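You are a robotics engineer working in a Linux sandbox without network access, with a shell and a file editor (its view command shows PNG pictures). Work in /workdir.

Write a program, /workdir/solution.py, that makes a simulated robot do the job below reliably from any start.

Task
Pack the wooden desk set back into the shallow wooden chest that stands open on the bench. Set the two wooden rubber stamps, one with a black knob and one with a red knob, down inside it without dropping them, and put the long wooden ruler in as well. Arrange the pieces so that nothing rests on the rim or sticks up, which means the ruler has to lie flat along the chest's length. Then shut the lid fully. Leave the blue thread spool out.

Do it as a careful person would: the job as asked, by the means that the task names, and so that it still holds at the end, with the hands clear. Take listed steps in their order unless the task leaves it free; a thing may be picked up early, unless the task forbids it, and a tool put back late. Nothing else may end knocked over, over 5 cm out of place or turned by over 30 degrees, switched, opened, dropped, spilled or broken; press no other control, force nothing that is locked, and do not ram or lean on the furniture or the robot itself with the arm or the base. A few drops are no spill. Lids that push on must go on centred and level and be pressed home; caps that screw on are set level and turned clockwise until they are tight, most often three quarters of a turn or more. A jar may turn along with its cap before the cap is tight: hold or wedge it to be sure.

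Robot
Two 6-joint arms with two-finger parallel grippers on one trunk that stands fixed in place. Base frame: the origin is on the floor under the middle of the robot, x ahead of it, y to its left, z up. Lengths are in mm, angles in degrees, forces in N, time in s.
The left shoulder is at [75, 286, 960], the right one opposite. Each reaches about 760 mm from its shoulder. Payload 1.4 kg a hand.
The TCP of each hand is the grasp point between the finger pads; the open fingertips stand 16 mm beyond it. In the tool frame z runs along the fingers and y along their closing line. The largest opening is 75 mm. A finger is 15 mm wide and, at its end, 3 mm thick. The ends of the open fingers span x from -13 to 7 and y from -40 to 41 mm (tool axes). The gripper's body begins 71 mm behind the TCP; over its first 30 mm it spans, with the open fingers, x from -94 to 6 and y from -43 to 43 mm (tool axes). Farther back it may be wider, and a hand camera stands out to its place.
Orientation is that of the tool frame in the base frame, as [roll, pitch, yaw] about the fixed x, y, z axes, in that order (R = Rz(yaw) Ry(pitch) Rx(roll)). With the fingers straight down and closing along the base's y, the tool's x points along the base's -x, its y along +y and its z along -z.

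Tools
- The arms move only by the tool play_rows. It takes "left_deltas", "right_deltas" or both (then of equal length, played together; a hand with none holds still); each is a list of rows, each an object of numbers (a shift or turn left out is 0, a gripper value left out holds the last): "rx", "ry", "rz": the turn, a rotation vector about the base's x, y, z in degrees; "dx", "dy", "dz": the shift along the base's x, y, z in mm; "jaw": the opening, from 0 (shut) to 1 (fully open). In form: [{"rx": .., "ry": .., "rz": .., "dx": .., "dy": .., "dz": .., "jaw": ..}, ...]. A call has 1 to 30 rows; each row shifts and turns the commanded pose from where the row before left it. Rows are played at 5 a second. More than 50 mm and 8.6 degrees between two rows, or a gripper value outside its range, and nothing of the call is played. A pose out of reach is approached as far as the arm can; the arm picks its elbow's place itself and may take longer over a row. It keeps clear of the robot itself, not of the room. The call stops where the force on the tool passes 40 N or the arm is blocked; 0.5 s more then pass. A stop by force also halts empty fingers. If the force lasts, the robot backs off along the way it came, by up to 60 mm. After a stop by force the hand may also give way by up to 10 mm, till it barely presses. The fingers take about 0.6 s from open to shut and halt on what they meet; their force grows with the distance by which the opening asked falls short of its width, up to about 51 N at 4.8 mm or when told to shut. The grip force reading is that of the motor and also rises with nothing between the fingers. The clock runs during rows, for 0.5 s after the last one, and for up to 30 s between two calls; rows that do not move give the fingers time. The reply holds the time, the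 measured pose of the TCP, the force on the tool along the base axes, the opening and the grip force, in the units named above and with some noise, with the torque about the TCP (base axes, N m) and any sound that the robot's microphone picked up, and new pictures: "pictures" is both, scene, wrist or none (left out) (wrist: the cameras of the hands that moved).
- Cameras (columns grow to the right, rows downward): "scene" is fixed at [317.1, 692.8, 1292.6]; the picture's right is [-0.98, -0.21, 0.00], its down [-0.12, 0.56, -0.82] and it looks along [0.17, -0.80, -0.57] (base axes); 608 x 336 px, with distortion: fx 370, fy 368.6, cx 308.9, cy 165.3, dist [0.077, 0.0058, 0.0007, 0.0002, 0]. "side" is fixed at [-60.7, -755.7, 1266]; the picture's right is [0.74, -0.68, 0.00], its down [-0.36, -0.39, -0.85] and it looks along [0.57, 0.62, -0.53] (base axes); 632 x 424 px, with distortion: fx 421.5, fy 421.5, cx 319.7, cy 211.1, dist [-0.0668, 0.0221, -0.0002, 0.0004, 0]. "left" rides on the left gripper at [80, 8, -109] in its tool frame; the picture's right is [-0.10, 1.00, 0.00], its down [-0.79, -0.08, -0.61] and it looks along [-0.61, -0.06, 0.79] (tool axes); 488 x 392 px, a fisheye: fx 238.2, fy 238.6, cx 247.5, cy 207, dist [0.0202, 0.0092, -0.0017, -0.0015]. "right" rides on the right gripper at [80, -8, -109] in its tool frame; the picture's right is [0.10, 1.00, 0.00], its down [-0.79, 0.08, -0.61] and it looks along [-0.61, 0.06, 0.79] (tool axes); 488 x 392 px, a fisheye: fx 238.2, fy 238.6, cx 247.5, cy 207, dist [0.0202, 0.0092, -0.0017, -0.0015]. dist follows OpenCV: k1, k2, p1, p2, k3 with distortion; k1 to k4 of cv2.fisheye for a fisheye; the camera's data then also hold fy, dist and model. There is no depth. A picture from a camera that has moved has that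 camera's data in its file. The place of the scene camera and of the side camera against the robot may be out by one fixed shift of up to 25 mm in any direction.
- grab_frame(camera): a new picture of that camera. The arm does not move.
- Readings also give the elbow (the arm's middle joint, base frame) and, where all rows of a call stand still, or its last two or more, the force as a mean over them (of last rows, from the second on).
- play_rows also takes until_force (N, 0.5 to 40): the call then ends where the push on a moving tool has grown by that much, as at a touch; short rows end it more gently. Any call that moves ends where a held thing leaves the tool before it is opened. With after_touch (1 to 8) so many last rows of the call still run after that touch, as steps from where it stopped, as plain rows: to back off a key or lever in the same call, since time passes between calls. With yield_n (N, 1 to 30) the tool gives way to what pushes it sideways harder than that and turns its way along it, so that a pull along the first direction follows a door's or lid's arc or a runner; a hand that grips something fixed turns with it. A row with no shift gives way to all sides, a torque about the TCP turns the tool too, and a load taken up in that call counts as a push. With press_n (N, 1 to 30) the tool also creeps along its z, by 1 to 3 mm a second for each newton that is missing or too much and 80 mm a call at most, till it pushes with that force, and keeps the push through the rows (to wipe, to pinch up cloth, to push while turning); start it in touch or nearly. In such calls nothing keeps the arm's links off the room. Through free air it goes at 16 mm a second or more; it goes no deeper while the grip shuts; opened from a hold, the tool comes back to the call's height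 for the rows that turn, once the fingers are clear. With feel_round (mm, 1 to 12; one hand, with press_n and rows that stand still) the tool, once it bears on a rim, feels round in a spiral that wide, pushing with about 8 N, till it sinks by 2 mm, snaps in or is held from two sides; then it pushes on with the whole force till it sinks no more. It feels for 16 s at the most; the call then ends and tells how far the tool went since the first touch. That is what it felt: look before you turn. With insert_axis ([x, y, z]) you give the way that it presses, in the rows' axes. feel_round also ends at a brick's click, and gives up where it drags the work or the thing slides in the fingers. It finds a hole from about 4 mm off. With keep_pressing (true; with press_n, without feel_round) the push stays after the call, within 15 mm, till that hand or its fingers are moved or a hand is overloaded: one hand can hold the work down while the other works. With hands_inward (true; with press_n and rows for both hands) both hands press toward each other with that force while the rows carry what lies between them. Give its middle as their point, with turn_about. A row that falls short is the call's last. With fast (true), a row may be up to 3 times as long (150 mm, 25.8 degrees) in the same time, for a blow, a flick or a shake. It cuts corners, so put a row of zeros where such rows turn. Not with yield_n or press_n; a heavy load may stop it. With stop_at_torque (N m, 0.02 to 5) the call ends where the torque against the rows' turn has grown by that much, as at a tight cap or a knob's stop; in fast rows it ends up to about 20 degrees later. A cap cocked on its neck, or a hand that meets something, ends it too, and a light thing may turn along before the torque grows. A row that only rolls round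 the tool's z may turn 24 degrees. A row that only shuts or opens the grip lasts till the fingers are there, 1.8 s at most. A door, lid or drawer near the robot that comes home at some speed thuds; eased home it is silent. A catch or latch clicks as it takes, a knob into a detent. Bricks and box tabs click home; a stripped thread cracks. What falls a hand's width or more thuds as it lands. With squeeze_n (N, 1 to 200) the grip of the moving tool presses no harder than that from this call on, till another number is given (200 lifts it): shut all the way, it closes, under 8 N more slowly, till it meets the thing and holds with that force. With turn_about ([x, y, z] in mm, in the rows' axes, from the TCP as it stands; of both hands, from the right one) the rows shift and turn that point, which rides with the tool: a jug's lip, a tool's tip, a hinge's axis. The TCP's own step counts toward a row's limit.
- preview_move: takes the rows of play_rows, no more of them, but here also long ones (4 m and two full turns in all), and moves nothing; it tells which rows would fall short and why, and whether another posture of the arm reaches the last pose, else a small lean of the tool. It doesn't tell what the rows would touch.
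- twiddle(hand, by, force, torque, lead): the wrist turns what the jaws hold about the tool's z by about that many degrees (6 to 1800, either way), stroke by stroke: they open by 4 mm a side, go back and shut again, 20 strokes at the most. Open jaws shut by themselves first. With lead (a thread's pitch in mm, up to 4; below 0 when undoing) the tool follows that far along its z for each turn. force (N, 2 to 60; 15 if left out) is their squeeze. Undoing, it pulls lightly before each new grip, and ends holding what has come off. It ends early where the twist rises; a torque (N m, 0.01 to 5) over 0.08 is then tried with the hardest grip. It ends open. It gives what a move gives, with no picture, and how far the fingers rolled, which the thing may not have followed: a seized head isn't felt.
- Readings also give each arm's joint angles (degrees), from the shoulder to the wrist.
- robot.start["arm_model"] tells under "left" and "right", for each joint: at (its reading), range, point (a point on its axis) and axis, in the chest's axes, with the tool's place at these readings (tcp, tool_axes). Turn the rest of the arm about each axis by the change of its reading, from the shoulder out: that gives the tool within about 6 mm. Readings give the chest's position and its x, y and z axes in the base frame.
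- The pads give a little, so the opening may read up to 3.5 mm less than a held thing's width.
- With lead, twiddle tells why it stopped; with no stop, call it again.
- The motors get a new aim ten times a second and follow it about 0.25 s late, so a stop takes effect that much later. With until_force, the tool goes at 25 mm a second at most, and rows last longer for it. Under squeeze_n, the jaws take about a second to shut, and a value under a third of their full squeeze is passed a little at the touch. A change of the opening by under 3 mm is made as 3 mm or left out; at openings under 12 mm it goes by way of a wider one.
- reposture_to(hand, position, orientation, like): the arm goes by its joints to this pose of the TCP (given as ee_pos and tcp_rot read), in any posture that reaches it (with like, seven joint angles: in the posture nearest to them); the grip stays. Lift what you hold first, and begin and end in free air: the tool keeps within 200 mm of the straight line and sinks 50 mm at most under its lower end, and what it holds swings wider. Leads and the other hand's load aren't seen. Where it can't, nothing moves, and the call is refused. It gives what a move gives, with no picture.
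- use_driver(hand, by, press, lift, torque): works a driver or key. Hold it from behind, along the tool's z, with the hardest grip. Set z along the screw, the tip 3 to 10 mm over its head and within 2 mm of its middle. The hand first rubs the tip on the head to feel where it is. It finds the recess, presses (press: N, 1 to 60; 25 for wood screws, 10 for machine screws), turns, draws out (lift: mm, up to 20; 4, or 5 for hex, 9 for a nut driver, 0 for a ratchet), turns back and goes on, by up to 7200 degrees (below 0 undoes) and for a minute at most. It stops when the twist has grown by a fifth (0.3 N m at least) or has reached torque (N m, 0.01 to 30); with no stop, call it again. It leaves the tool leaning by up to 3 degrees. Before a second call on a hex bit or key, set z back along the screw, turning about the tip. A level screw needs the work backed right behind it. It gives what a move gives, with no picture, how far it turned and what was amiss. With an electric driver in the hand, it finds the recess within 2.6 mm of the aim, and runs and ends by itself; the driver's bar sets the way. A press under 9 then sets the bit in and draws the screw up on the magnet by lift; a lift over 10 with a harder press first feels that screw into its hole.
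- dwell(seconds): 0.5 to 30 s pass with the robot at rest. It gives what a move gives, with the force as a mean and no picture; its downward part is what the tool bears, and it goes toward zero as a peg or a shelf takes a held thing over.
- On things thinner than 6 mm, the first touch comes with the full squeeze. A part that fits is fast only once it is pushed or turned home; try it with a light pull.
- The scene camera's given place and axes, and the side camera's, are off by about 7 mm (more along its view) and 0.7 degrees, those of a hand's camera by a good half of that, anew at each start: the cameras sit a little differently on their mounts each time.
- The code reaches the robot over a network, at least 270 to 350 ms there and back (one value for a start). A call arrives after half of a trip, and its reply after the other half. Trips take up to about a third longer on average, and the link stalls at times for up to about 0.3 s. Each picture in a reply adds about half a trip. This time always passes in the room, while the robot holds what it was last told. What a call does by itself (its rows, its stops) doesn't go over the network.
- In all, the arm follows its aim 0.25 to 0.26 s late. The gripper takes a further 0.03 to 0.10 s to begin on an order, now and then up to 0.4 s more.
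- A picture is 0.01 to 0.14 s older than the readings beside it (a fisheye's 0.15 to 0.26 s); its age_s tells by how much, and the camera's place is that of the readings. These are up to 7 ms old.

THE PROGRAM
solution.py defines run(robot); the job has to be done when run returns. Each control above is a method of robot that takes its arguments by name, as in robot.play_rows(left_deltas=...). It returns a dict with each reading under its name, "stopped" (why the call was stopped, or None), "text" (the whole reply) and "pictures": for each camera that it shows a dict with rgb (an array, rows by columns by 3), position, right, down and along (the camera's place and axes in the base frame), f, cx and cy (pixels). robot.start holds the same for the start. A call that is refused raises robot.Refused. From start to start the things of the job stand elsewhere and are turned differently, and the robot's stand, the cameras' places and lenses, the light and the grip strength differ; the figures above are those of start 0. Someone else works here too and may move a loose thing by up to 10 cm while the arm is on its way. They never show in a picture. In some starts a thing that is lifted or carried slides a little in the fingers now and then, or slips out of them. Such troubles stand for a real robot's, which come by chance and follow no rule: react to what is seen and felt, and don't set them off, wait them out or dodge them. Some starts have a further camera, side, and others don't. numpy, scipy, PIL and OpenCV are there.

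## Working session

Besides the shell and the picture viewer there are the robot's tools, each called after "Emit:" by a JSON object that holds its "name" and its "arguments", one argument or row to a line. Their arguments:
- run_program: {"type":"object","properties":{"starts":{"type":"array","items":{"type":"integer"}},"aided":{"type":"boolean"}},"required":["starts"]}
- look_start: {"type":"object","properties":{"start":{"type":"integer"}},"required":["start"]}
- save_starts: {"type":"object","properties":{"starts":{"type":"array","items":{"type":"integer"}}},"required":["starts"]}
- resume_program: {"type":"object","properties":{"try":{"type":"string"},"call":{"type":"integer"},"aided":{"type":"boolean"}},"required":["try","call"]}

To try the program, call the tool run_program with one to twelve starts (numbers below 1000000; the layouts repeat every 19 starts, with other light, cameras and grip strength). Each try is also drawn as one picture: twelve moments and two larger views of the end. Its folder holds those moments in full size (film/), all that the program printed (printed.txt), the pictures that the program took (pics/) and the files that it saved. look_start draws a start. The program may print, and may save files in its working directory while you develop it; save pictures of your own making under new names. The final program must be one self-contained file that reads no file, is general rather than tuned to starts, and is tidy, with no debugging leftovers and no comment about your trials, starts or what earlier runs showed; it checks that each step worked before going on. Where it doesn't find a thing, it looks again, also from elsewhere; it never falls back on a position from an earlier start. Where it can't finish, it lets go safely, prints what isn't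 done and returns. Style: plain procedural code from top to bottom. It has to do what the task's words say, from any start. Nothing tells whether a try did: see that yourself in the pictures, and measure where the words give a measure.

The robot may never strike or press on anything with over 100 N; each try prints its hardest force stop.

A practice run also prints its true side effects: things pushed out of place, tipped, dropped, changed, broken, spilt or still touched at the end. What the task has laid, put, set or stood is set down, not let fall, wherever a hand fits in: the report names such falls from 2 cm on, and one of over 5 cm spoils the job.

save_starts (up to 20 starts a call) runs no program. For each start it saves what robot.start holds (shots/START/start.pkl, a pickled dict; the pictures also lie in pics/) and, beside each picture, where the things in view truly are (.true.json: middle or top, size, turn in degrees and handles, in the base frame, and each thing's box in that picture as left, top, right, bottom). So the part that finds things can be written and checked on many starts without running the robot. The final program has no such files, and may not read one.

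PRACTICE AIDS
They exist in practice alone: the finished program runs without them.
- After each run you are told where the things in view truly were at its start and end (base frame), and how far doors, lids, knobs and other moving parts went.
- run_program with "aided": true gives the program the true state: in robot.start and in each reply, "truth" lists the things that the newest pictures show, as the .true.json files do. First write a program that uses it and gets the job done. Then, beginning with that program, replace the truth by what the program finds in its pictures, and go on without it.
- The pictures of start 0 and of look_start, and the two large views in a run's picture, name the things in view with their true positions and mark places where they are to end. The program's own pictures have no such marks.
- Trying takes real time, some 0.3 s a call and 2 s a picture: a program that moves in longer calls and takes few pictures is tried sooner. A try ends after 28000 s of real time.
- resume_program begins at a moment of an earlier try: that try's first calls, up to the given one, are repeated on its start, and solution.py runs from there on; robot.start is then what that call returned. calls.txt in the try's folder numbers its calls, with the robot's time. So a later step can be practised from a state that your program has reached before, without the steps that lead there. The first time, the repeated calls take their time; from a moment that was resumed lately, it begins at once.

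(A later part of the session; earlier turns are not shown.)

```bash
cd /workdir && ls && wc -l src/*.py && cat build.sh && cat src/a_core.py
```

```text
RC.pkl
RR.pkl
V.pkl
V2.pkl
__pycache__
base.py
build.sh
dev
dump.py
e1.py
e10.py
e2.py
e3.py
e4.py
e5.py
e6.py
e7.py
e8.py
e9.py
ed.py
fitb.py
fitg.py
fitk.py
kin.py
lib.py
mkexp.py
mont.py
o1.txt
o2.txt
ov.py
pics
runs
search.py
search2.py
shots
show.sh
sol_dev016.py
solution.py
src
src_old_014
src_old_016
src_old_019
src_old_023
src_old_2107
start0
t1.py
t10.py
t11.py
t12.py
t13.py
t14.py
t15.py
t16.py
t17.py
t18.py
t19.py
t2.py
t20.py
t21.py
t22.py
t23.py
t24.py
t25.py
t26.py
t27.py
t28.py
t29.py
t3.py
t30.py
t31.py
t32.py
t33.py
t4.py
t40.py
t41.py
t42.py
t43.py
t44.py
t45.py
t46.py
t47.py
t48.py
t49.py
t5.py
t50.py
t51.py
t52.py
t53.py
t54.py
t55.py
t56.py
t57.py
t58.py
t59.py
t6.py
t60.py
t61.py
t62.py
t63.py
t64.py
t65.py
t66.py
t67.py
t68.py
t69.py
t7.py
t70.py
t71.py
t72.py
t73.py
t74.py
t8.py
t9.py
trk.py
trk2.py
v
vis.py
x1.py
x2.py
x3.py
  384 src/a_core.py
   76 src/b_find.py
  147 src/c_move.py
  203 src/d_things.py
  470 src/e_job.py
 1280 total
#!/bin/bash
# build.sh final | dev | stub
cd /workdir
cat src/[a-z]_*.py > solution.py
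[ "$1" = final ] && exit
[ "$1" = stub ] && cat dev/stubs.py >> solution.py
echo "_TRACE=[n for n in 'plan_stamp pick_stamp carry lower plan_ruler land_at_ruler drag_ruler pinch_ruler straddle_lid lower_lid find_stamp find_ruler plan_fork press_lid find_chest find_fingertips $2'.split() if n in globals()]" >> solution.py
cat dev/log.py >> solution.py
"""Pack two rubber stamps and a ruler into the open chest, then shut its lid.

Places are given in the chest's frame: the origin lies on the bench under the
middle of the chest, x points to the hinge, y along the chest's length, z up.
The arms' readings are some degrees off, so every picture of a hand camera is
matched to the chest's edges and corrects a model of that arm.
"""
import itertools

import cv2
import numpy as np
from scipy.spatial.transform import Rotation

X, Y, Z = np.eye(3)

# The chest: half its outer depth and length, and the heights of rim and floor.
HALF_X, HALF_Y, WALL, RIM, FLOOR = 134.3, 235.6, 12.4, 87.0, 13.5
HINGE = np.array([137.0, 0.0, 89.0])
LID_MIDDLE, LID_HALF = np.array([-136.8, 0.0, 10.9]), np.array([135.5, 237.0, 10.0])
LID_OPEN = 92.0

# The arm's links, an easy stretch from shoulder to wrist, and how far beyond that the arm can go.
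UPPER_ARM, FOREARM, WRIST_LINK, STRETCH, OVERSTRETCH = 264.0, 252.3, 74.0, 503.0, 12.0
WRIST_IN_TOOL = np.array([-43.9, 0.0, -166.5])
FULL_GAP, TIP = 75.0, 16.0

# A motor's housing stands out from the wrist, away from the shoulder, however the tool is rolled.
MOTOR_OFFSET, MOTOR_RADIUS = 60.0, 38.0

# The front edge of the plate that carries the arms, in the robot's base frame.
TABLE_EDGE, TABLE_HEIGHT = 140.0, 880.0

# The model of an arm's errors: six joint offsets, the chest's place, and the
# shift and turn of the camera on its mount. These are their spreads.
ERROR_SPREAD = np.array([4, .5, .5, 3, 3, 3, 40, 40, 40, 3.5, 3.5, 3.5, .4, .4, .4])
VIEW_SPREAD = np.array([1.2, 1.2, 1.2, .2, .2, .2])

# Widths in pixels of the searches for the chest's edges, and the shares of edges that make a match.
SEARCHES = ((8, 5, 3, 2, 1.5, 1), (4, 3, 2, 1.5, 1), (2, 1.5, 1))
FAIR_MATCH, GOOD_MATCH, SURE_MATCH = 0.5, 0.62, 0.7

# A stamp, the ruler, the spool, and the height at which a hand and its load clear them and the rim.
KNOB_HEIGHT, KNOB_RADIUS, STAMP_HEIGHT = 60.0, 13.7, 75.0
KNOB_SHAPE = ((20, 8.0), (38, 6.5), (59.5, 14.0), (71.5, 11.0), (74.5, 5.0))
RULER_LENGTH, RULER_WIDTH, SPOOL_HEIGHT, SPOOL_RADIUS = 312.0, 34.0, 44.0, 17.0
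CLEAR_HEIGHT = 175.0
COLOURS = ("black", "red")

# How far from a camera the things can be told apart, and from how low it sees a ruler and the ruler's ends.
SIGHT, LOWEST_VIEW, LOWEST_END_VIEW = 420.0, 75.0, 150.0

# Where the hands look.
CHEST_LOOKOUTS = (("right", 12, -100), ("left", 12, 60), ("left", -60, -40), ("right", -70, -130), ("left", -70, 130))
BENCH_LOOKOUTS = (("right", -60, -400), ("right", 20, -500), ("right", 20, -330), ("right", -130, -450),
                  ("left", -20, 380))

# Openings for taking a stamp and the ruler.
STAMP_GAP, RULER_GAP = 56.0, 60.0

# How far beyond the ruler's middle the fingertips come down to draw it, and where they meet its far edge.
HOOK_LANDING, HOOK_TOUCH = 32.0, 22.0

# The stamps end along the hinge side, the ruler along the front with room at its end.
# On a relay spot one hand leaves a stamp for the other.
STAMP_SPOTS = ((55, -160), (55, -70), (55, 70), (55, 160))
RELAY_SPOTS = ((-60, -160), (-60, -135), (-45, -110), (-45, -70))
END_ROOM = 12.0

# Leans of the fingers on a knob, and holds on the ruler as distance from its middle and lean.
STAMP_LEANS = (20, 28, 35, 42)
RULER_HOLDS = ((40, 5), (60, 10), (80, 15), (100, 20), (100, 25), (100, 30))

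# Beside the chest: half the seat's depth, the backrest, the end of the free bench, and where the ruler is drawn to.
BENCH_HALF, BACKREST, WORK_END, DRAG_Y = 165.0, 200.0, -675.0, -402.0

# At some angles of the lid, how deep its edge lies between the fingers; and with how much play.
BITES, SLACK = ((5, 22.0), (15, 31.0), (54, 31.0), (92, 24.0)), 13.0


# ------------------------------------------------------------------ geometry

def turn(vector):
    return Rotation.from_rotvec(vector, degrees=True).as_matrix()


def turn_vector(matrix):
    return Rotation.from_matrix(matrix).as_rotvec(degrees=True)


def unit(vectors):
    return vectors / (np.linalg.norm(vectors, axis=-1, keepdims=True) + 1e-12)


def pointing(yaw, lean, roll=0.0):
    """Tool axes for fingers that lean out of the vertical toward the heading yaw."""
    return turn(yaw * Z) @ turn(roll * X) @ turn(-lean * Y) @ np.diag([-1.0, 1.0, -1.0])


def chest_boxes():
    """Four walls, the floor and the open lid, each as (middle, half size, axes)."""
    level = np.eye(3)
    boxes = []
    for s in (-1, 1):
        boxes.append(([s * (HALF_X - WALL / 2), 0, RIM / 2], [WALL / 2, HALF_Y, RIM / 2], level))
        boxes.append(([0, s * (HALF_Y - WALL / 2), RIM / 2], [HALF_X, WALL / 2, RIM / 2], level))
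    boxes.append(([0, 0, FLOOR / 2], [HALF_X, HALF_Y, FLOOR / 2], level))
    boxes.append((HINGE + turn(LID_OPEN * Y) @ LID_MIDDLE, LID_HALF, turn(LID_OPEN * Y)))
    return boxes


def first_hit(origin, rays, boxes):
    """How far each ray runs till it meets a box, and which box that is (-1: none)."""
    nearest, which = np.full(len(rays), 1e6), np.full(len(rays), -1)
    for i, (middle, half, axes) in enumerate(boxes):
        start, way = (origin - middle) @ axes, rays @ axes + 1e-12
        low, high = (-np.array(half) - start) / way, (half - start) / way
        enter, leave = np.minimum(low, high).max(1), np.maximum(low, high).min(1)
        hit = (enter <= leave) & (enter > 0) & (enter < nearest)
        nearest[hit], which[hit] = enter[hit], i
    return nearest, which


# ------------------------------------------------------------------ arm model

def posture(arm, pos, rot):
    """Joint axes as (point, axis), stretch, and wrist pitch and roll for a pose as read."""
    wrist = pos + rot @ WRIST_IN_TOOL
    out = unit((wrist - arm["base"]) * [1, 1, 0])
    across = np.cross(Z, out)
    last_link = unit(rot[:, 2] - across * (across @ rot[:, 2]))
    shoulder, joint4 = arm["base"] + 20 * out, wrist - WRIST_LINK * last_link
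    stretch = np.linalg.norm(joint4 - shoulder)
    cosine = (UPPER_ARM ** 2 + stretch ** 2 - FOREARM ** 2) / (2 * UPPER_ARM * stretch)
    bend = np.degrees(np.arccos(np.clip(cosine, -1, 1)))
    elbow = shoulder + UPPER_ARM * turn(-bend * across) @ unit(joint4 - shoulder)
    fore, axis5 = unit(joint4 - elbow), np.cross(across, last_link)
    pitch = np.degrees(np.arctan2(np.cross(fore, last_link) @ across, fore @ last_link)) - 13.7
    roll = np.degrees(np.arctan2(np.cross(axis5, rot[:, 0]) @ rot[:, 2], axis5 @ rot[:, 0]))
    axes = [(arm["base"], Z), (shoulder, across), (elbow, across), (joint4, across),
            (wrist, axis5), (wrist, rot[:, 2])]
    return axes, stretch, pitch, roll


def true_pose(arm, pos, rot, errors):
    """The pose in the chest's frame for a pose as read."""
    for (point, axis), offset in zip(posture(arm, pos, rot)[0][::-1], errors[5::-1]):
        joint = turn(offset * axis)
        pos, rot = point + joint @ (pos - point), joint @ rot
    return pos + errors[6:9], rot


def read_pose(arm, pos, rot):
    """The pose as read that truly brings the tool to this pose in the chest's frame."""
    heading = turn(-arm["errors"][0] * Z)
    aim_pos = arm["base"] + heading @ (pos - arm["errors"][6:9] - arm["base"])
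    aim_rot = heading @ rot
    for _ in range(4):
        got_pos, got_rot = true_pose(arm, aim_pos, aim_rot, arm["errors"])
        aim_pos, aim_rot = aim_pos + heading @ (pos - got_pos), aim_rot @ got_rot.T @ rot
    return aim_pos, aim_rot


def strain(arm, pos, rot):
    """How far a pose lies beyond what the arm does with ease; below 0 it is reachable."""
    axes, stretch, pitch, roll = posture(arm, *read_pose(arm, pos, rot))
    forearm = np.linspace(axes[2][0], axes[3][0], 12)
    to_table = np.hypot((forearm[:, 0] - TABLE_EDGE).clip(0), (np.abs(forearm[:, 2] - TABLE_HEIGHT) - 20).clip(0))
    return max(stretch - STRETCH, 2.4 * (abs(pitch) - 83), 2.4 * (abs(roll) - 113),
               70 - to_table.min(), 95 - to_table[-1])


def tool_pose(arm):
    return true_pose(arm, arm["pos"], arm["rot"], arm["errors"])


def mounted(arm, errors):
    """The camera's place and axes in the tool frame."""
    return arm["mount"][0] + errors[9:12], turn(errors[12:15]) @ arm["mount"][1]


def camera_pose(arm, errors):
    pos, rot = true_pose(arm, arm["pos"], arm["rot"], errors)
    place, axes = mounted(arm, errors)
    return pos + rot @ place, rot @ axes


def take_readings(arm, reply):
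    side = arm["side"]
    arm["pos"] = np.array(reply[side + "_ee_pos"], float)
    arm["rot"] = Rotation.from_euler("xyz", reply[side + "_tcp_rot"], degrees=True).as_matrix()
    arm["gap"] = reply[side + "_finger_gap"]


def new_arm(robot, side):
    start = robot.start
    base = np.array(start["arm_model"][side]["point"][0]) * [1, 1, 0] + start["chest position"]
    arm = {"robot": robot, "side": side, "base": base, "tips_found": False,
           "errors": np.zeros(15), "doubt": np.diag(ERROR_SPREAD ** 2)}
    take_readings(arm, start)
    picture = start["pictures"][side]
    axes = np.array([picture["right"], picture["down"], picture["along"]]).T
    arm["mount"] = ((picture["position"] - arm["pos"]) @ arm["rot"],
                    turn(turn_vector(arm["rot"].T @ axes)))
    return arm


# ------------------------------------------------------------------ pictures

def project(picture, camera, points):
    """Pixels of points in a fisheye picture."""
    local = (points - camera[0]) @ camera[1]
    off_axis = np.hypot(local[..., 0], local[..., 1]) + 1e-9
    angle = np.arctan2(off_axis, local[..., 2])
    scale = angle * np.polyval([*picture["dist"][::-1], 1], angle ** 2) / off_axis
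    return (local[..., :2] * scale[..., None] * [picture["f"], picture["fy"]]
            + [picture["cx"], picture["cy"]])


def pixel_rays(picture, camera, pixels):
    flat = (pixels - [picture["cx"], picture["cy"]]) / [picture["f"], picture["fy"]]
    angle = radius = np.linalg.norm(flat, axis=-1, keepdims=True)
    for _ in range(5):
        angle = radius / np.polyval([*picture["dist"][::-1], 1], angle ** 2)
    return np.concatenate([np.sin(angle) * unit(flat), np.cos(angle)], -1) @ camera[1].T


def sample(image, pixels):
    """Values of an image at a two-dimensional array of pixels; 0 outside it."""
    return cv2.remap(image, pixels.astype(np.float32), None, cv2.INTER_LINEAR)


def hand_outline(gap):
    """Corner points of the two fingers and of the gripper's body, in the tool frame."""
    sections = ((TIP, -3, 4, 2.5), (0, -13, 6, 4.5), (-15, -22, 7, 10), (-45, -50, 7, 23), (-71, -80, 7, 27))
    fingers = [[(x, s * y, z) for z, back, front, thick in sections for x in (back, front)
                for y in (gap / 2, gap / 2 + thick)] for s in (-1, 1)]
    body = list(itertools.product((-94, 8), (-43, 43), (-66, -130)))
    return [np.array(part, float) for part in (*fingers, body)]


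def free_pixels(arm, picture):
    """1 where the picture shows the room, 0 on the hand itself and outside the lens."""
    free = np.zeros(picture["rgb"].shape[:2], np.uint8)
    cv2.circle(free, (round(picture["cx"]), round(picture["cy"])), 258, 1, -1)
    for part in hand_outline(arm["gap"]):
        pixels = project(picture, mounted(arm, arm["errors"]), part)
        cv2.fillConvexPoly(free, cv2.convexHull(pixels.astype(np.int32)), 0)
    return cv2.erode(free, np.ones((9, 9), np.uint8), borderValue=0).astype(np.float32)


def edge_points():
    """Points along the edges of chest and lid, with the edges' directions."""
    outer = ([0, 0, RIM / 2], [HALF_X, HALF_Y, RIM / 2], np.eye(3))
    hollow = ([0, 0, (RIM + FLOOR) / 2], [HALF_X - WALL, HALF_Y - WALL, (RIM - FLOOR) / 2], np.eye(3))
    points, ways = [], []
    for middle, half, axes in (outer, hollow, chest_boxes()[-1]):
        for k, s, t in itertools.product(range(3), (-1, 1), (-1, 1)):
            for along in np.linspace(-1, 1, int(half[k] / 4) + 2)[1:-1]:
                points.append(middle + axes @ (np.roll([along, s, t], k) * half))
                ways.append(axes[:, k])
    points, ways = np.array(points), np.array(ways)
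    off_hinge = np.linalg.norm((points - HINGE) * [1, 0, 1], axis=1) > 20
    return points[off_hinge], ways[off_hinge]


OUTSIDE, WOOD, VELVET, RIM_TOP = range(4)


def visible_edges(view, camera):
    """Edge points in sight: points, pixels, normals and the surfaces on both sides."""
    points, ways = edge_points()
    boxes = chest_boxes()
    pixels = project(view, camera, points)
    normals = unit(project(view, camera, points + ways) - pixels)[:, ::-1] * [1, -1]
    sides = []
    for s in (-0.7, 0.7):
        rays = pixel_rays(view, camera, pixels + s * normals)
        far, box = first_hit(camera[0], rays, boxes)
        on_top = first_hit(camera[0] + 0.05 * Z, rays, boxes)[0] > far + 0.045
        sides.append(np.select([box < 0, box == 4, on_top], [OUTSIDE, VELVET, RIM_TOP], WOOD))
    hidden_by = (np.linalg.norm(points - camera[0], axis=1)
                 - first_hit(camera[0], unit(points - camera[0]), boxes)[0])
    keep = (hidden_by < 1.5) & (sides[0] != sides[1]) & (sample(view["free"], pixels[None])[0] > 0.5)
    normals *= np.sign(sides[1] - sides[0])[:, None]
    return points[keep], pixels[keep], normals[keep], np.minimum(*sides)[keep], np.maximum(*sides)[keep]


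def colour_steps(view, pixels, normals, first, second, reach):
    """Places and strengths of the steps in colour that each edge point could belong to."""
    offsets = np.arange(-reach, reach + 0.1, 0.5)
    line = pixels[:, None] + offsets[:, None] * normals[:, None]
    along = normals[:, None, ::-1] * [1, -1]
    colour = sum(sample(view["colour"], line + k * along) for k in range(-2, 3)) / 5
    before, after = (colour[:, :-4] + colour[:, 1:-3]) / 2, (colour[:, 3:-1] + colour[:, 4:]) / 2
    change = (after - before) / ((before + after).mean(2, keepdims=True) / 2 + 15)
    size = np.linalg.norm(change, axis=2)
    red, green, blue = np.log((after + 8) / (before + 8)).transpose(2, 0, 1)
    first, second = first[:, None], second[:, None]
    step = np.select(
        [(first == OUTSIDE) & (second == RIM_TOP), first == OUTSIDE, second == VELVET],
        [size * np.where(red > green, 1, 0.5), size * np.clip((red - green) / 0.05, 0, 1),
         size * np.clip((blue - red) / 0.05, 0, 1)],
        np.maximum(change.sum(2) / np.sqrt(3), 0))
    step *= sample(view["free"], line[:, 2:-2]) > 0.5
    a, b, c = step[:, :-2], step[:, 1:-1], step[:, 2:]
    peak = (b >= a) & (b > c)
    places = offsets[3:-3] + peak * 0.25 * (a - c) / np.minimum(a - 2 * b + c, -1e-9)
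    return places, peak * b ** 2 / (b ** 2 + 0.15 ** 2)


def nudged(camera, change):
    return camera[0] + change[:3], turn(change[3:]) @ camera[1]


def match_chest(view, camera, doubt, widths, guess):
    """Moves a camera pose of the given doubt, beginning with a guessed shift, till the chest's edges fit the picture.

    Returns the change, the information that the picture holds, and the share of edges found.
    """
    change, prior = np.r_[guess, 0, 0, 0], np.linalg.inv(doubt)
    for width in widths:
        points, pixels, normals, first, second = visible_edges(view, nudged(camera, change))
        if len(points) < 30:
            return change, np.zeros((6, 6)), 0.0
        places, strengths = colour_steps(view, pixels, normals, first, second, int(3 * width) + 5)
        slopes = np.stack([((project(view, nudged(camera, change + 0.01 * e), points) - pixels)
                            * normals).sum(1) / 0.01 for e in np.eye(6)], 1)
        begin = change
        for spread in width * np.array([1, 1, .85, .7, .7, .6, .6]):
            misses = places - (slopes @ (change - begin))[:, None]
            pulls = strengths * np.exp(-0.5 * (misses / spread) ** 2)
            total = pulls.sum(1) + 1e-9
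            found = total / (total + 0.15)
            weighted = slopes.T * found / (8 * spread ** 2)
            information = weighted @ slopes
            change = change + np.linalg.solve(
                information + prior, weighted @ ((pulls * misses).sum(1) / total) - prior @ change)
    return change, information, found.mean()


def calibrated(arm, view, widths, guess=(0.0, 0.0, 0.0)):
    """The arm with its error model corrected by this view, and how well the chest matched."""
    camera = camera_pose(arm, arm["errors"])
    slopes = []
    for e in np.eye(15):
        place, axes = camera_pose(arm, arm["errors"] + 0.01 * e)
        slopes.append(np.r_[place - camera[0], turn_vector(axes @ camera[1].T)] / 0.01)
    slopes = np.array(slopes).T
    link = arm["doubt"] @ slopes.T
    doubt = slopes @ link + np.diag(VIEW_SPREAD ** 2)
    change, information, quality = match_chest(view, camera, doubt, widths, guess)
    errors = arm["errors"] + link @ np.linalg.solve(doubt, change)
    shrink = link @ information @ np.linalg.solve(np.eye(6) + doubt @ information, link.T)
    better = {**arm, "errors": errors, "doubt": arm["doubt"] - (shrink + shrink.T) / 2}
    return better, quality


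def likeliest(results):
    return max(results, key=lambda result: result[1])


def best_match(arm, view):
    """The best of several calibrations. Some begin a wall's thickness aside, as its two edges look much alike."""
    asides = [s * 1.2 * WALL * way for way in np.eye(3) for s in (-1, 1)]
    best = likeliest(calibrated(arm, view, widths) for widths in SEARCHES)
    if best[1] < SURE_MATCH:
        other = likeliest(calibrated(arm, view, SEARCHES[1], aside) for aside in asides)
        best = other if other[1] > best[1] + 0.03 else best
    if best[1] < FAIR_MATCH:
        loose = {**arm, "doubt": arm["doubt"] + 0.05 * np.diag(ERROR_SPREAD ** 2)}
        other = likeliest(calibrated(loose, view, SEARCHES[1], aside) for aside in asides)
        best = other if other[1] > SURE_MATCH else best
    return best


def new_view(arm, picture):
    return {**picture, "colour": picture["rgb"].astype(np.float32), "free": free_pixels(arm, picture), "quality": 0.0}


def hand_grey(arm, view):
    """The colour of the grey gripper, as a measure of the camera's colour cast."""
    body = np.array([[(6, y, z) for y in range(-30, 31, 4) for z in range(-70, -100, -4)]], float)
    grey = np.median(sample(view["colour"], project(view, mounted(arm, arm["errors"]), body))[0], 0)
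    return grey / grey.mean()
```

```bash
cd /workdir && cat src/b_find.py src/c_move.py
```

```text
def colour_logs(arm, view, blur):
    """Logarithms of red, green and blue, freed of the camera's colour cast."""
    colour = cv2.GaussianBlur(view["colour"], (0, 0), blur) / hand_grey(arm, view)
    return np.log(colour + 4).astype(np.float32).transpose(2, 0, 1)


def on_level(camera, rays, height):
    return camera[0] + rays * ((height - camera[0][2]) / np.minimum(rays[..., 2:], -0.05))


def find_chest(arm, view):
    """Starts the arm's model anew from the chest's purple lining, if the edges then match better."""
    red, green, blue = colour_logs(arm, view, 2)
    purple = ((red - green > 0.12) & (blue - green > -0.03) & (view["free"] > 0)).astype(np.uint8)
    count, labels, stats, _ = cv2.connectedComponentsWithStats(
        cv2.morphologyEx(purple, cv2.MORPH_OPEN, np.ones((5, 5))))
    if count < 2 or stats[1:, 4].max() < 1500:
        return
    rows, columns = 3 * np.array(np.nonzero(view["free"][::3, ::3]))
    seen = labels[rows, columns] == 1 + stats[1:, 4].argmax()
    pixels = np.c_[columns, rows]

    guess = {**arm, "errors": np.r_[np.zeros(9), arm["errors"][9:]], "doubt": arm["doubt"].copy()}
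    guess["doubt"][:9], guess["doubt"][:, :9] = 0, 0
    guess["doubt"][:9, :9] = np.diag(ERROR_SPREAD[:9] ** 2)
    camera = camera_pose(guess, guess["errors"])
    guess["errors"][6:9] = -camera[0] - 600 * pixel_rays(view, camera, pixels[seen].mean(0))
    for _ in range(8):
        camera = camera_pose(guess, guess["errors"])
        rays = pixel_rays(view, camera, pixels)
        expected = first_hit(camera[0], rays, chest_boxes())[1] == 4
        if expected.sum() < 20:
            return
        got, want = (on_level(camera, rays[part], FLOOR) for part in (seen, expected))
        spreads = [np.cov(patch[:, :2].T) for patch in (got, want)]
        angles = [np.degrees(np.arctan2(2 * s[0, 1], s[1, 1] - s[0, 0])) / 2 for s in spreads]
        scale = (np.linalg.det(spreads[1]) / np.linalg.det(spreads[0])) ** 0.25
        place = want.mean(0) + turn((angles[0] - angles[1]) * Z) @ (camera[0] - got.mean(0)) * scale
        guess["errors"][0] += angles[0] - angles[1]
        guess["errors"][6:9] += place - camera_pose(guess, guess["errors"])[0]

    rough = likeliest(calibrated(guess, view, widths)
                      for widths in ((8, 5, 3, 2, 1.5, 1), (5, 3, 3, 2, 1.5, 1), (3, 3, 2, 2, 1.5, 1)))[0]
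    better, quality = calibrated({**rough, "doubt": guess["doubt"]}, view, SEARCHES[-1])
    if quality > max(FAIR_MATCH, view["quality"] + 0.1):
        arm.update(errors=better["errors"], doubt=0.9 * better["doubt"] + 0.1 * guess["doubt"])
        view.update(quality=quality, camera=camera_pose(arm, arm["errors"]))


def find_fingertips(arm, view):
    """Corrects the camera's mount by where the two grey fingertips show; True if both do."""
    red, green, _ = colour_logs(arm, view, 0.7)
    grey = np.clip(0.2 - (red - green), 0, 0.2)
    window = np.dstack(np.meshgrid(np.arange(-96, 96), np.arange(-75, 117))) / 3
    tips, misses = [], []
    for finger in hand_outline(arm["gap"])[:2]:
        corners = project(view, mounted(arm, arm["errors"]), finger)
        pixel = corners[:4].mean(0)
        shape = np.zeros((96, 96), np.float32)
        for piece in (corners[:8], corners[4:12]):
            cv2.fillConvexPoly(shape, cv2.convexHull(np.rint((piece - pixel) * 3 + [48, 27]).astype(np.int32)), 1)
        match = cv2.matchTemplate(sample(grey, pixel + window), shape, cv2.TM_CCOEFF_NORMED)
        _, likeness, _, best = cv2.minMaxLoc(match)
        if likeness < 0.8:
            return False
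        tips.append(finger[:4].mean(0))
        misses += [(best[0] - 48) / 3, (best[1] - 48) / 3]
    now = project(view, mounted(arm, arm["errors"]), np.array(tips))
    slopes = np.array([(project(view, mounted(arm, arm["errors"] + 0.01 * e), np.array(tips)) - now).ravel() / 0.01
                       for e in np.eye(15)]).T
    gain = arm["doubt"] @ slopes.T @ np.linalg.inv(slopes @ arm["doubt"] @ slopes.T + 0.8 * np.eye(4))
    arm["errors"] = arm["errors"] + gain @ misses
    arm["doubt"] = arm["doubt"] - gain @ slopes @ arm["doubt"]
    return True


# ------------------------------------------------------------------ moving

class Unfinished(Exception):
    """A step of the job could not be done."""


def play(arm, rows, **options):
    """Plays the rows and returns the last reply; if the robot stops, the rest is left out and the arm settles."""
    for first in range(0, len(rows), 30):
        reply = arm["robot"].play_rows(**{arm["side"] + "_deltas": rows[first:first + 30]}, **options)
        take_readings(arm, reply)
        if reply["stopped"]:
            take_readings(arm, arm["robot"].play_rows(**{arm["side"] + "_deltas": [{"dx": 0.0}] * 4}))
            break
    return reply


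def rows_through(arm, poses, pace):
    """Rows that lead from the pose as it now reads through poses in the chest's frame.

    They begin and end gently, and an outstretched arm, which is easily set swaying, gets time to settle.
    """
    steps, pos, rot = [], arm["pos"], arm["rot"]
    for pose in poses:
        next_pos, next_rot = read_pose(arm, *pose)
        step = np.r_[next_pos - pos, turn_vector(next_rot @ rot.T)]
        count = int(max(np.linalg.norm(step[:3]) / pace, np.linalg.norm(step[3:]) / min(pace / 3, 7))) + 1
        steps += [step / count] * count
        pos, rot = next_pos, next_rot
    if max(posture(arm, pos, rot)[1], posture(arm, arm["pos"], arm["rot"])[1]) > STRETCH - 10:
        steps += [np.zeros(6)] * 8
    eased = np.transpose([np.convolve(column, np.ones(4) / 4) for column in np.transpose(steps)])
    return [dict(zip(("dx", "dy", "dz", "rx", "ry", "rz"), row)) for row in eased.tolist()]


def move(arm, pos, rot, pace=35):
    """One straight move; False if the robot stopped on the way."""
    return not play(arm, rows_through(arm, [(pos, rot)], pace))["stopped"]


def miss(arm, pos, rot):
    """How far the tool is from a pose; a degree counts as two millimetres."""
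    now_pos, now_rot = tool_pose(arm)
    return max(np.linalg.norm(now_pos - pos), 2 * np.linalg.norm(turn_vector(now_rot @ rot.T)))


def go(arm, pos, rot, within=2.0, pace=35):
    """Moves through free air and makes up for the soft joints; True if the pose is reached."""
    for _ in range(6):
        if miss(arm, pos, rot) < within:
            return True
        if not move(arm, pos, rot, pace) or miss(arm, pos, rot) > 35:
            return False
    return miss(arm, pos, rot) < 3 * within


def shift(arm, way, pace=20):
    pos, rot = tool_pose(arm)
    return move(arm, pos + way, rot, pace)


def rise(arm):
    """Lifts the hand to a height at which it and its load clear everything; False if it is stopped well below."""
    short = CLEAR_HEIGHT - tool_pose(arm)[0][2]
    return short < 8 or shift(arm, short * Z) or tool_pose(arm)[0][2] > CLEAR_HEIGHT - 35


def travel(arm, pos, rot, within=6.0):
    """Goes up, across and down to a pose; True if it is reached."""
    over = np.r_[pos[:2], max(pos[2], CLEAR_HEIGHT)]
    return rise(arm) and go(arm, over, rot, 15) and go(arm, pos, rot, within, 20)


def set_jaw(arm, gap, rows=2, squeeze=25):
    gaps = np.linspace(arm["gap"], gap, rows + 1)[1:].clip(0, FULL_GAP)
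    play(arm, [{"jaw": g / FULL_GAP} for g in gaps.tolist()], squeeze_n=squeeze)


def park(arm):
    """Takes the hand up and back to its own side."""
    side = np.sign(arm["base"][1])
    pos, rot = true_pose(arm, arm["base"] + [220, 30 * side, 20], pointing(0, 0), arm["errors"])
    if miss(arm, pos, rot) > 40:
        rise(arm)
        go(arm, pos, rot, 20, 45)


def look(arm):
    """A picture of the hand's camera, taken at rest, which also corrects the arm's model."""
    for rest in (1, 4, 8):
        before = arm["pos"]
        reply = play(arm, [{"dx": 0.0}] * rest, pictures="wrist")
        if np.linalg.norm(arm["pos"] - before) < 1.5:
            break
    view = new_view(arm, reply["pictures"][arm["side"]])
    if not arm["tips_found"] and arm["gap"] > FULL_GAP - 2:
        arm["tips_found"] = find_fingertips(arm, view)
    better, view["quality"] = best_match(arm, view)
    if view["quality"] > FAIR_MATCH:
        arm.update(better)
    view["camera"] = camera_pose(arm, arm["errors"])
    return view


def hand_points(gap):
    """Points all over the fingers, the gripper's body, the wrist and the camera, in the tool frame."""
    wrist = list(itertools.product((-90, 2), (-42, 42), (-130, -240)))
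    camera = list(itertools.product((68, 106), (-27, 27), (-102, -138)))
    shares = np.linspace(0, 1, 9)[:, None, None, None]
    points = np.concatenate([(shares * part[:, None] + (1 - shares) * part).reshape(-1, 3)
                             for part in map(np.array, (*hand_outline(gap), wrist, camera))])
    return points[np.unique(np.rint(points / 5), axis=0, return_index=True)[1]]


def clearance(points, boxes):
    return min(np.linalg.norm(np.maximum(np.abs((points - middle) @ axes) - half, 0), axis=1).min()
               for middle, half, axes in boxes)


def heading_to(arm, pos):
    way = pos - arm["base"] - arm["errors"][6:9]
    return np.degrees(np.arctan2(way[1], way[0]))


def swung(arm, pos, rot, by):
    """Where a pose goes when the whole arm swings up and outward about its shoulder, by so many millimetres."""
    pos, rot = read_pose(arm, pos, rot)
    shoulder, axis = posture(arm, pos, rot)[0][1]
    swing = turn(-np.degrees(by / np.linalg.norm(pos - shoulder)) * axis)
    return true_pose(arm, shoulder + swing @ (pos - shoulder), swing @ rot, arm["errors"])


def ease_off(arm, by):
    """Takes the load off the hand. A straight lift would first draw it toward the robot, as the joints stick."""
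    move(arm, *swung(arm, *tool_pose(arm), by), 8)


def risk(arm, pos, rot, hand, boxes, allowance=0.0):
    """Grows as the hand's room or the arm's reach to spare at a pose runs out; infinite without either."""
    wrist = pos + rot @ WRIST_IN_TOOL
    motor = wrist + MOTOR_OFFSET * unit(np.cross(rot[:, 2], turn(heading_to(arm, wrist) * Z) @ Y))
    room = OVERSTRETCH - strain(arm, pos, rot) - allowance
    if room > 1:
        room = min(room, clearance(pos + hand @ rot.T, boxes), clearance(motor[None], boxes) - MOTOR_RADIUS, 25)
    return 100 / room if room > 1 else np.inf
```

```bash
cd /workdir && cat src/d_things.py
```

```text
# ------------------------------------------------------------------ seeing things

def in_chest(places):
    return (np.abs(places[..., 0]) < HALF_X - WALL) & (np.abs(places[..., 1]) < HALF_Y - WALL)


def in_sight(view, points):
    """Which points the picture shows, hidden by neither the hand nor the chest."""
    camera, flat = view["camera"], points.reshape(-1, 3)
    free = first_hit(camera[0], unit(flat - camera[0]), chest_boxes())[0]
    clear = (free > np.linalg.norm(flat - camera[0], axis=1) - 2).reshape(points.shape[:-1])
    return clear & (sample(view["free"], project(view, camera, points)) > 0.5)


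def ground(cell):
    """A grid of places on the bench and on the chest's floor."""
    x, y = np.meshgrid(np.arange(-BENCH_HALF, BENCH_HALF, cell), np.arange(WORK_END, -WORK_END, cell))
    places = np.dstack([x, y, 0 * x])
    places[in_chest(places), 2] = FLOOR
    return places


def tints(arm, view, blur):
    """Brightness, red over green, and green over blue, as logarithms."""
    red, green, blue = colour_logs(arm, view, blur)
    return np.dstack([green, red - green, green - blue])


def knob_outline(camera, places):
    """Points on the outlines of knobs on stamps at these places, and their outward normals."""
    sight = unit(places + KNOB_HEIGHT * Z - camera[0])[:, None]
    side = unit(np.cross(sight, Z))
    angles = np.radians(np.arange(0, 360, 22.5))[:, None]
    normals = np.cos(angles) * side + np.sin(angles) * np.cross(side, sight)
    heights, radii = np.array(KNOB_SHAPE)[1:].T
    level = normals * [1, 1, 0]
    ring = (normals[..., 2:] * heights + np.linalg.norm(level, axis=-1, keepdims=True) * radii).argmax(-1)
    bulb = heights[ring, None] * Z + radii[ring, None] * unit(level)
    levels = np.array([24.0, 30, 36, 44, 50, 55, 65])[:, None]
    flanks = [levels * Z + s * side * np.interp(levels, *np.array(KNOB_SHAPE).T) for s in (-1, 1)]
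    return (places[:, None] + np.concatenate([bulb, *flanks], 1),
            np.concatenate([normals, *(s * side + 0 * levels for s in (-1, 1))], 1))


def ramp(values, none, full):
    return np.clip((values - none) / (full - none), 0, 1)


def looks_like(colours, name):
    """How much these tints look like the paint of a knob, like pale wood or like blue thread, from 0 to 1."""
    light, reddish, yellowish = np.moveaxis(colours, -1, 0)
    if name == "red":
        return ramp(reddish, 0.45, 0.9) * ramp(reddish - yellowish, 0.45, 0.8)
    if name == "black":
        return ramp(np.hypot(reddish, yellowish + 0.04), 0.36, 0.2) * ramp(light, 4.8, 4.4)
    if name == "blue":
        return ramp(reddish + yellowish, -0.3, -0.6) * ramp(reddish - yellowish, 0.02, 0.1)
    return ramp(reddish - yellowish, 0.22, 0.1) * ramp(light, 3.4, 3.8) * ramp(yellowish, -0.15, -0.05)


def outline_steps(view, colours, places, margin):
    """How clearly the colour changes at each bit of the outlines of knobs at these places, from 0 to 1."""
    points, normals = knob_outline(view["camera"], places)
    inner, outer = (project(view, view["camera"], points + s * margin * normals) for s in (-1, 1))
    step = np.linalg.norm((sample(colours, outer) - sample(colours, inner)) * [1, 2, 2], axis=2)
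    return step / (step + 0.35) * sample(view["free"], outer)


def stamp_likeness(view, colours, places, colour):
    """How much these places show a knob of this colour, clear all round, on a block of paler wood."""
    def seen(offsets):
        return sample(colours, project(view, view["camera"], places[:, None] + offsets))

    knob = seen([height * Z for height in (24, 32, 40, 48, 56)]
                + [52 * Z + 7 * turn(angle * Z) @ X for angle in range(0, 360, 90)])
    spokes = np.array([radius * turn(angle * Z) @ X for radius in (12.5, 27) for angle in range(0, 180, 15)])
    sides = [seen(20 * Z + s * spokes) for s in (-1, 1)]
    light = np.median(knob[..., 0], axis=1)[:, None]
    block = np.minimum(*(looks_like(side, "pale") * ramp(side[..., 0] - light, 0.2, 0.6) for side in sides))
    closed = np.percentile(outline_steps(view, colours, places, 3.5)[:, :16], 25, axis=1)
    return closed * looks_like(knob, colour).mean(1) ** 2 * np.sort(block, axis=1)[:, -3:].mean(1)


def fit_knob(view, colours, place):
    """A stamp's place moved till the knob's outline fits the picture, and how well it then fits."""
    sight, level = unit(place + KNOB_HEIGHT * Z - view["camera"][0]), place[2]
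    side = unit(np.cross(sight, Z))
    steps = np.array(list(itertools.product(range(-3, 4), repeat=3))) @ [side, np.cross(side, sight), 3 * sight]
    for size, margin in ((1.5, 2.5), (0.6, 1.5), (0.3, 1.2)):
        places = place + size * steps
        fit = outline_steps(view, colours, places, margin).mean(1) - ((places[:, 2] - level) / 30) ** 2
        place = places[fit.argmax()]
    return place, fit.max()


def find_stamp(arm, view, colour, before=None):
    """Where the foot of the upright stamp with this knob is, near where it was before, or None."""
    camera, places, colours = view["camera"], ground(3), tints(arm, view, 1.0)
    knobs = places + 50 * Z
    coloured = looks_like(sample(colours, project(view, camera, knobs)), colour) > 0.3
    if before is not None:
        coloured &= np.linalg.norm(places - before, axis=2) < 130
    places = places[coloured & (np.linalg.norm(knobs - camera[0], axis=2) < SIGHT)][:30000]
    if not len(places):
        return None
    seen = in_sight(view, places[:, None] + [22 * Z, KNOB_HEIGHT * Z]).all(1)
    likeness = stamp_likeness(view, colours, places, colour) * seen
    place, fit = fit_knob(view, tints(arm, view, 0.7), places[likeness.argmax()])
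    view["dbg"], view["dbg2"] = likeness.max(), fit
    return place if fit > 0.45 and likeness.max() > (0.3 if colour == "black" else 0.15) else None


def find_spool(arm, view):
    """Where the spool stands on the bench, known by its pale top and the blue thread below, or None."""
    camera, places, colours = view["camera"], ground(2), tints(arm, view, 0.7)
    near = (np.linalg.norm(places - camera[0], axis=2) < SIGHT) & (unit(places - camera[0])[..., 2] < -0.5)
    places = places[near & in_sight(view, places + SPOOL_HEIGHT / 2 * Z) & ~in_chest(places)][:30000]
    if not len(places):
        return None
    toward = unit((camera[0] - places) * [1, 1, 0])
    thread = np.stack([places + height * Z + 16 * toward @ turn(angle * Z)
                       for height in range(8, 37, 4) for angle in (-50, -25, 0, 25, 50)], 1)
    top = places[:, None] + [SPOOL_HEIGHT * Z + 14 * turn(angle * Z) @ X for angle in range(0, 360, 45)]
    sights = on_level(camera, unit(thread - camera[0]), SPOOL_HEIGHT - 4) - places[:, None]
    bare = np.linalg.norm(sights[..., :2], axis=2) > SPOOL_RADIUS + 1.5
    blue, pale = (looks_like(sample(colours, project(view, camera, points)), name)
                  for points, name in ((thread, "blue"), (top, "pale")))
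    likeness = (blue * bare).sum(1) / (bare.sum(1) + 2) * pale.mean(1) ** 2
    view["dbg"] = likeness.max()
    return places[likeness.argmax()] if likeness.max() > 0.0 else None


def ruler_signs(strips, cell, inside):
    """For a map whose rows run along a ruler: how much each cell looks like the ruler's middle line.

    In the chest the ruler is a pale band. On the bench it shows by a dark scale at one edge,
    a mottled row of numbers, and the other edge; there is one result for either way round.
    """
    def beside(values, offset):
        return np.roll(values, -round(offset / cell), 0)

    run = (round(10 / cell) | 1, 1)
    values, known = cv2.blur(strips, run).transpose(2, 0, 1)
    clear = np.minimum.reduce([beside(known, offset) for offset in (-15, 0, 15)]) > 0.9
    if inside:
        band = np.minimum.reduce([beside(values, offset) for offset in (-13, 0, 13)])
        return [clear * (2 * band - beside(values, -21) - beside(values, 21) - 0.6)]
    dark = np.clip(np.minimum(beside(values, -5), beside(values, 5)) - values, -0.03, 0.2) / 0.12
    mottled = cv2.blur(np.abs(strips[..., 0] - values), run).clip(0, 0.08) / 0.12
    signs = []
    for s in (-1, 1):
        edge, numbers, scale = (beside(dark, s * offset) for offset in (-17, 2.3, 15))
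        signs.append(clear * (np.minimum(numbers, scale + 0.15).clip(max=1) + 0.3 * (scale + edge) - 0.25
                              + beside(mottled, 2.3 * s) - beside(mottled, 15 * s)))
    return signs


def scan_for_ruler(arm, view, middle, reach, cell, headings, pull=0.0):
    """The best fitting ruler within reach of a place, and its score."""
    steps = np.arange(-reach, reach + cell / 2, cell)
    grid = np.dstack([*np.meshgrid(steps, steps), np.zeros((len(steps), len(steps)))])
    points, inside = middle + 3 * Z + grid, middle[2] > 0
    colours = sample(tints(arm, view, 0.6), project(view, view["camera"], points))
    rays = points - view["camera"][0]
    known = in_sight(view, points) & (in_chest(points) == inside) & (np.abs(points[..., 0]) < BENCH_HALF)
    known &= (np.linalg.norm(rays, axis=2) < SIGHT + 60) & (unit(rays)[..., 2] < -0.35)
    pale = looks_like(colours, "pale")
    if not inside:
        known &= (points[..., 1] > WORK_END) & (cv2.blur(pale, (5, 5)) > 0.7) & (colours[..., 0] > 4.1)
    flat = np.dstack([pale if inside else colours[..., 0], known]).astype(np.float32)
    best = (0.0, None)
    for heading in headings:
        spin = cv2.getRotationMatrix2D((len(steps) / 2 - 0.5,) * 2, heading, 1)
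        for signs in ruler_signs(cv2.warpAffine(flat, spin, flat.shape[:2]), cell, inside):
            score = cv2.blur(signs, (round((RULER_LENGTH - 6) / cell) | 1, 1), borderType=cv2.BORDER_CONSTANT)
            score -= np.abs(steps) * pull
            if score.max() > best[0]:
                offset = grid.reshape(-1, 3)[score.argmax()]
                best = (score.max(), np.r_[middle + turn(heading * Z) @ offset, heading])
    return best


def find_ruler(arm, view, before=None):
    """The flat lying ruler's middle and heading, or None. Where its ends do not show, they are taken to be as before."""
    ahead = on_level(view["camera"], unit(view["camera"][1][:, 2] - Z), 0)
    levels = ([0, ahead[1], 0], [0, 0, FLOOR])
    score, ruler = max((scan_for_ruler(arm, view, np.array(middle, float), 330, 2.0, range(0, 180, 2))
                        for middle in levels), key=lambda result: result[0])
    if ruler is None:
        return None
    along = turn(ruler[3] * Z) @ X
    slide = 0 if before is None else (before - ruler)[:3] @ along
    middle = ruler[:3] + (slide * along if abs(slide) < 130 else 0)
    score, ruler = scan_for_ruler(arm, view, middle, 270, 1.0, ruler[3] + np.arange(-2, 2.1, 0.33), 0.0005)
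    view["dbg"] = score
    if ruler is None or before is None:
        return ruler if score > 0.5 else None
    if view["camera"][0][2] < LOWEST_END_VIEW:
        along = turn(ruler[3] * Z) @ X
        ruler[:3] += (before - ruler)[:3] @ along * along
    return ruler if score > (0.2 if np.linalg.norm((ruler - before) * [1, 0.4, 1, 3]) < 10 else 0.5) else None
```

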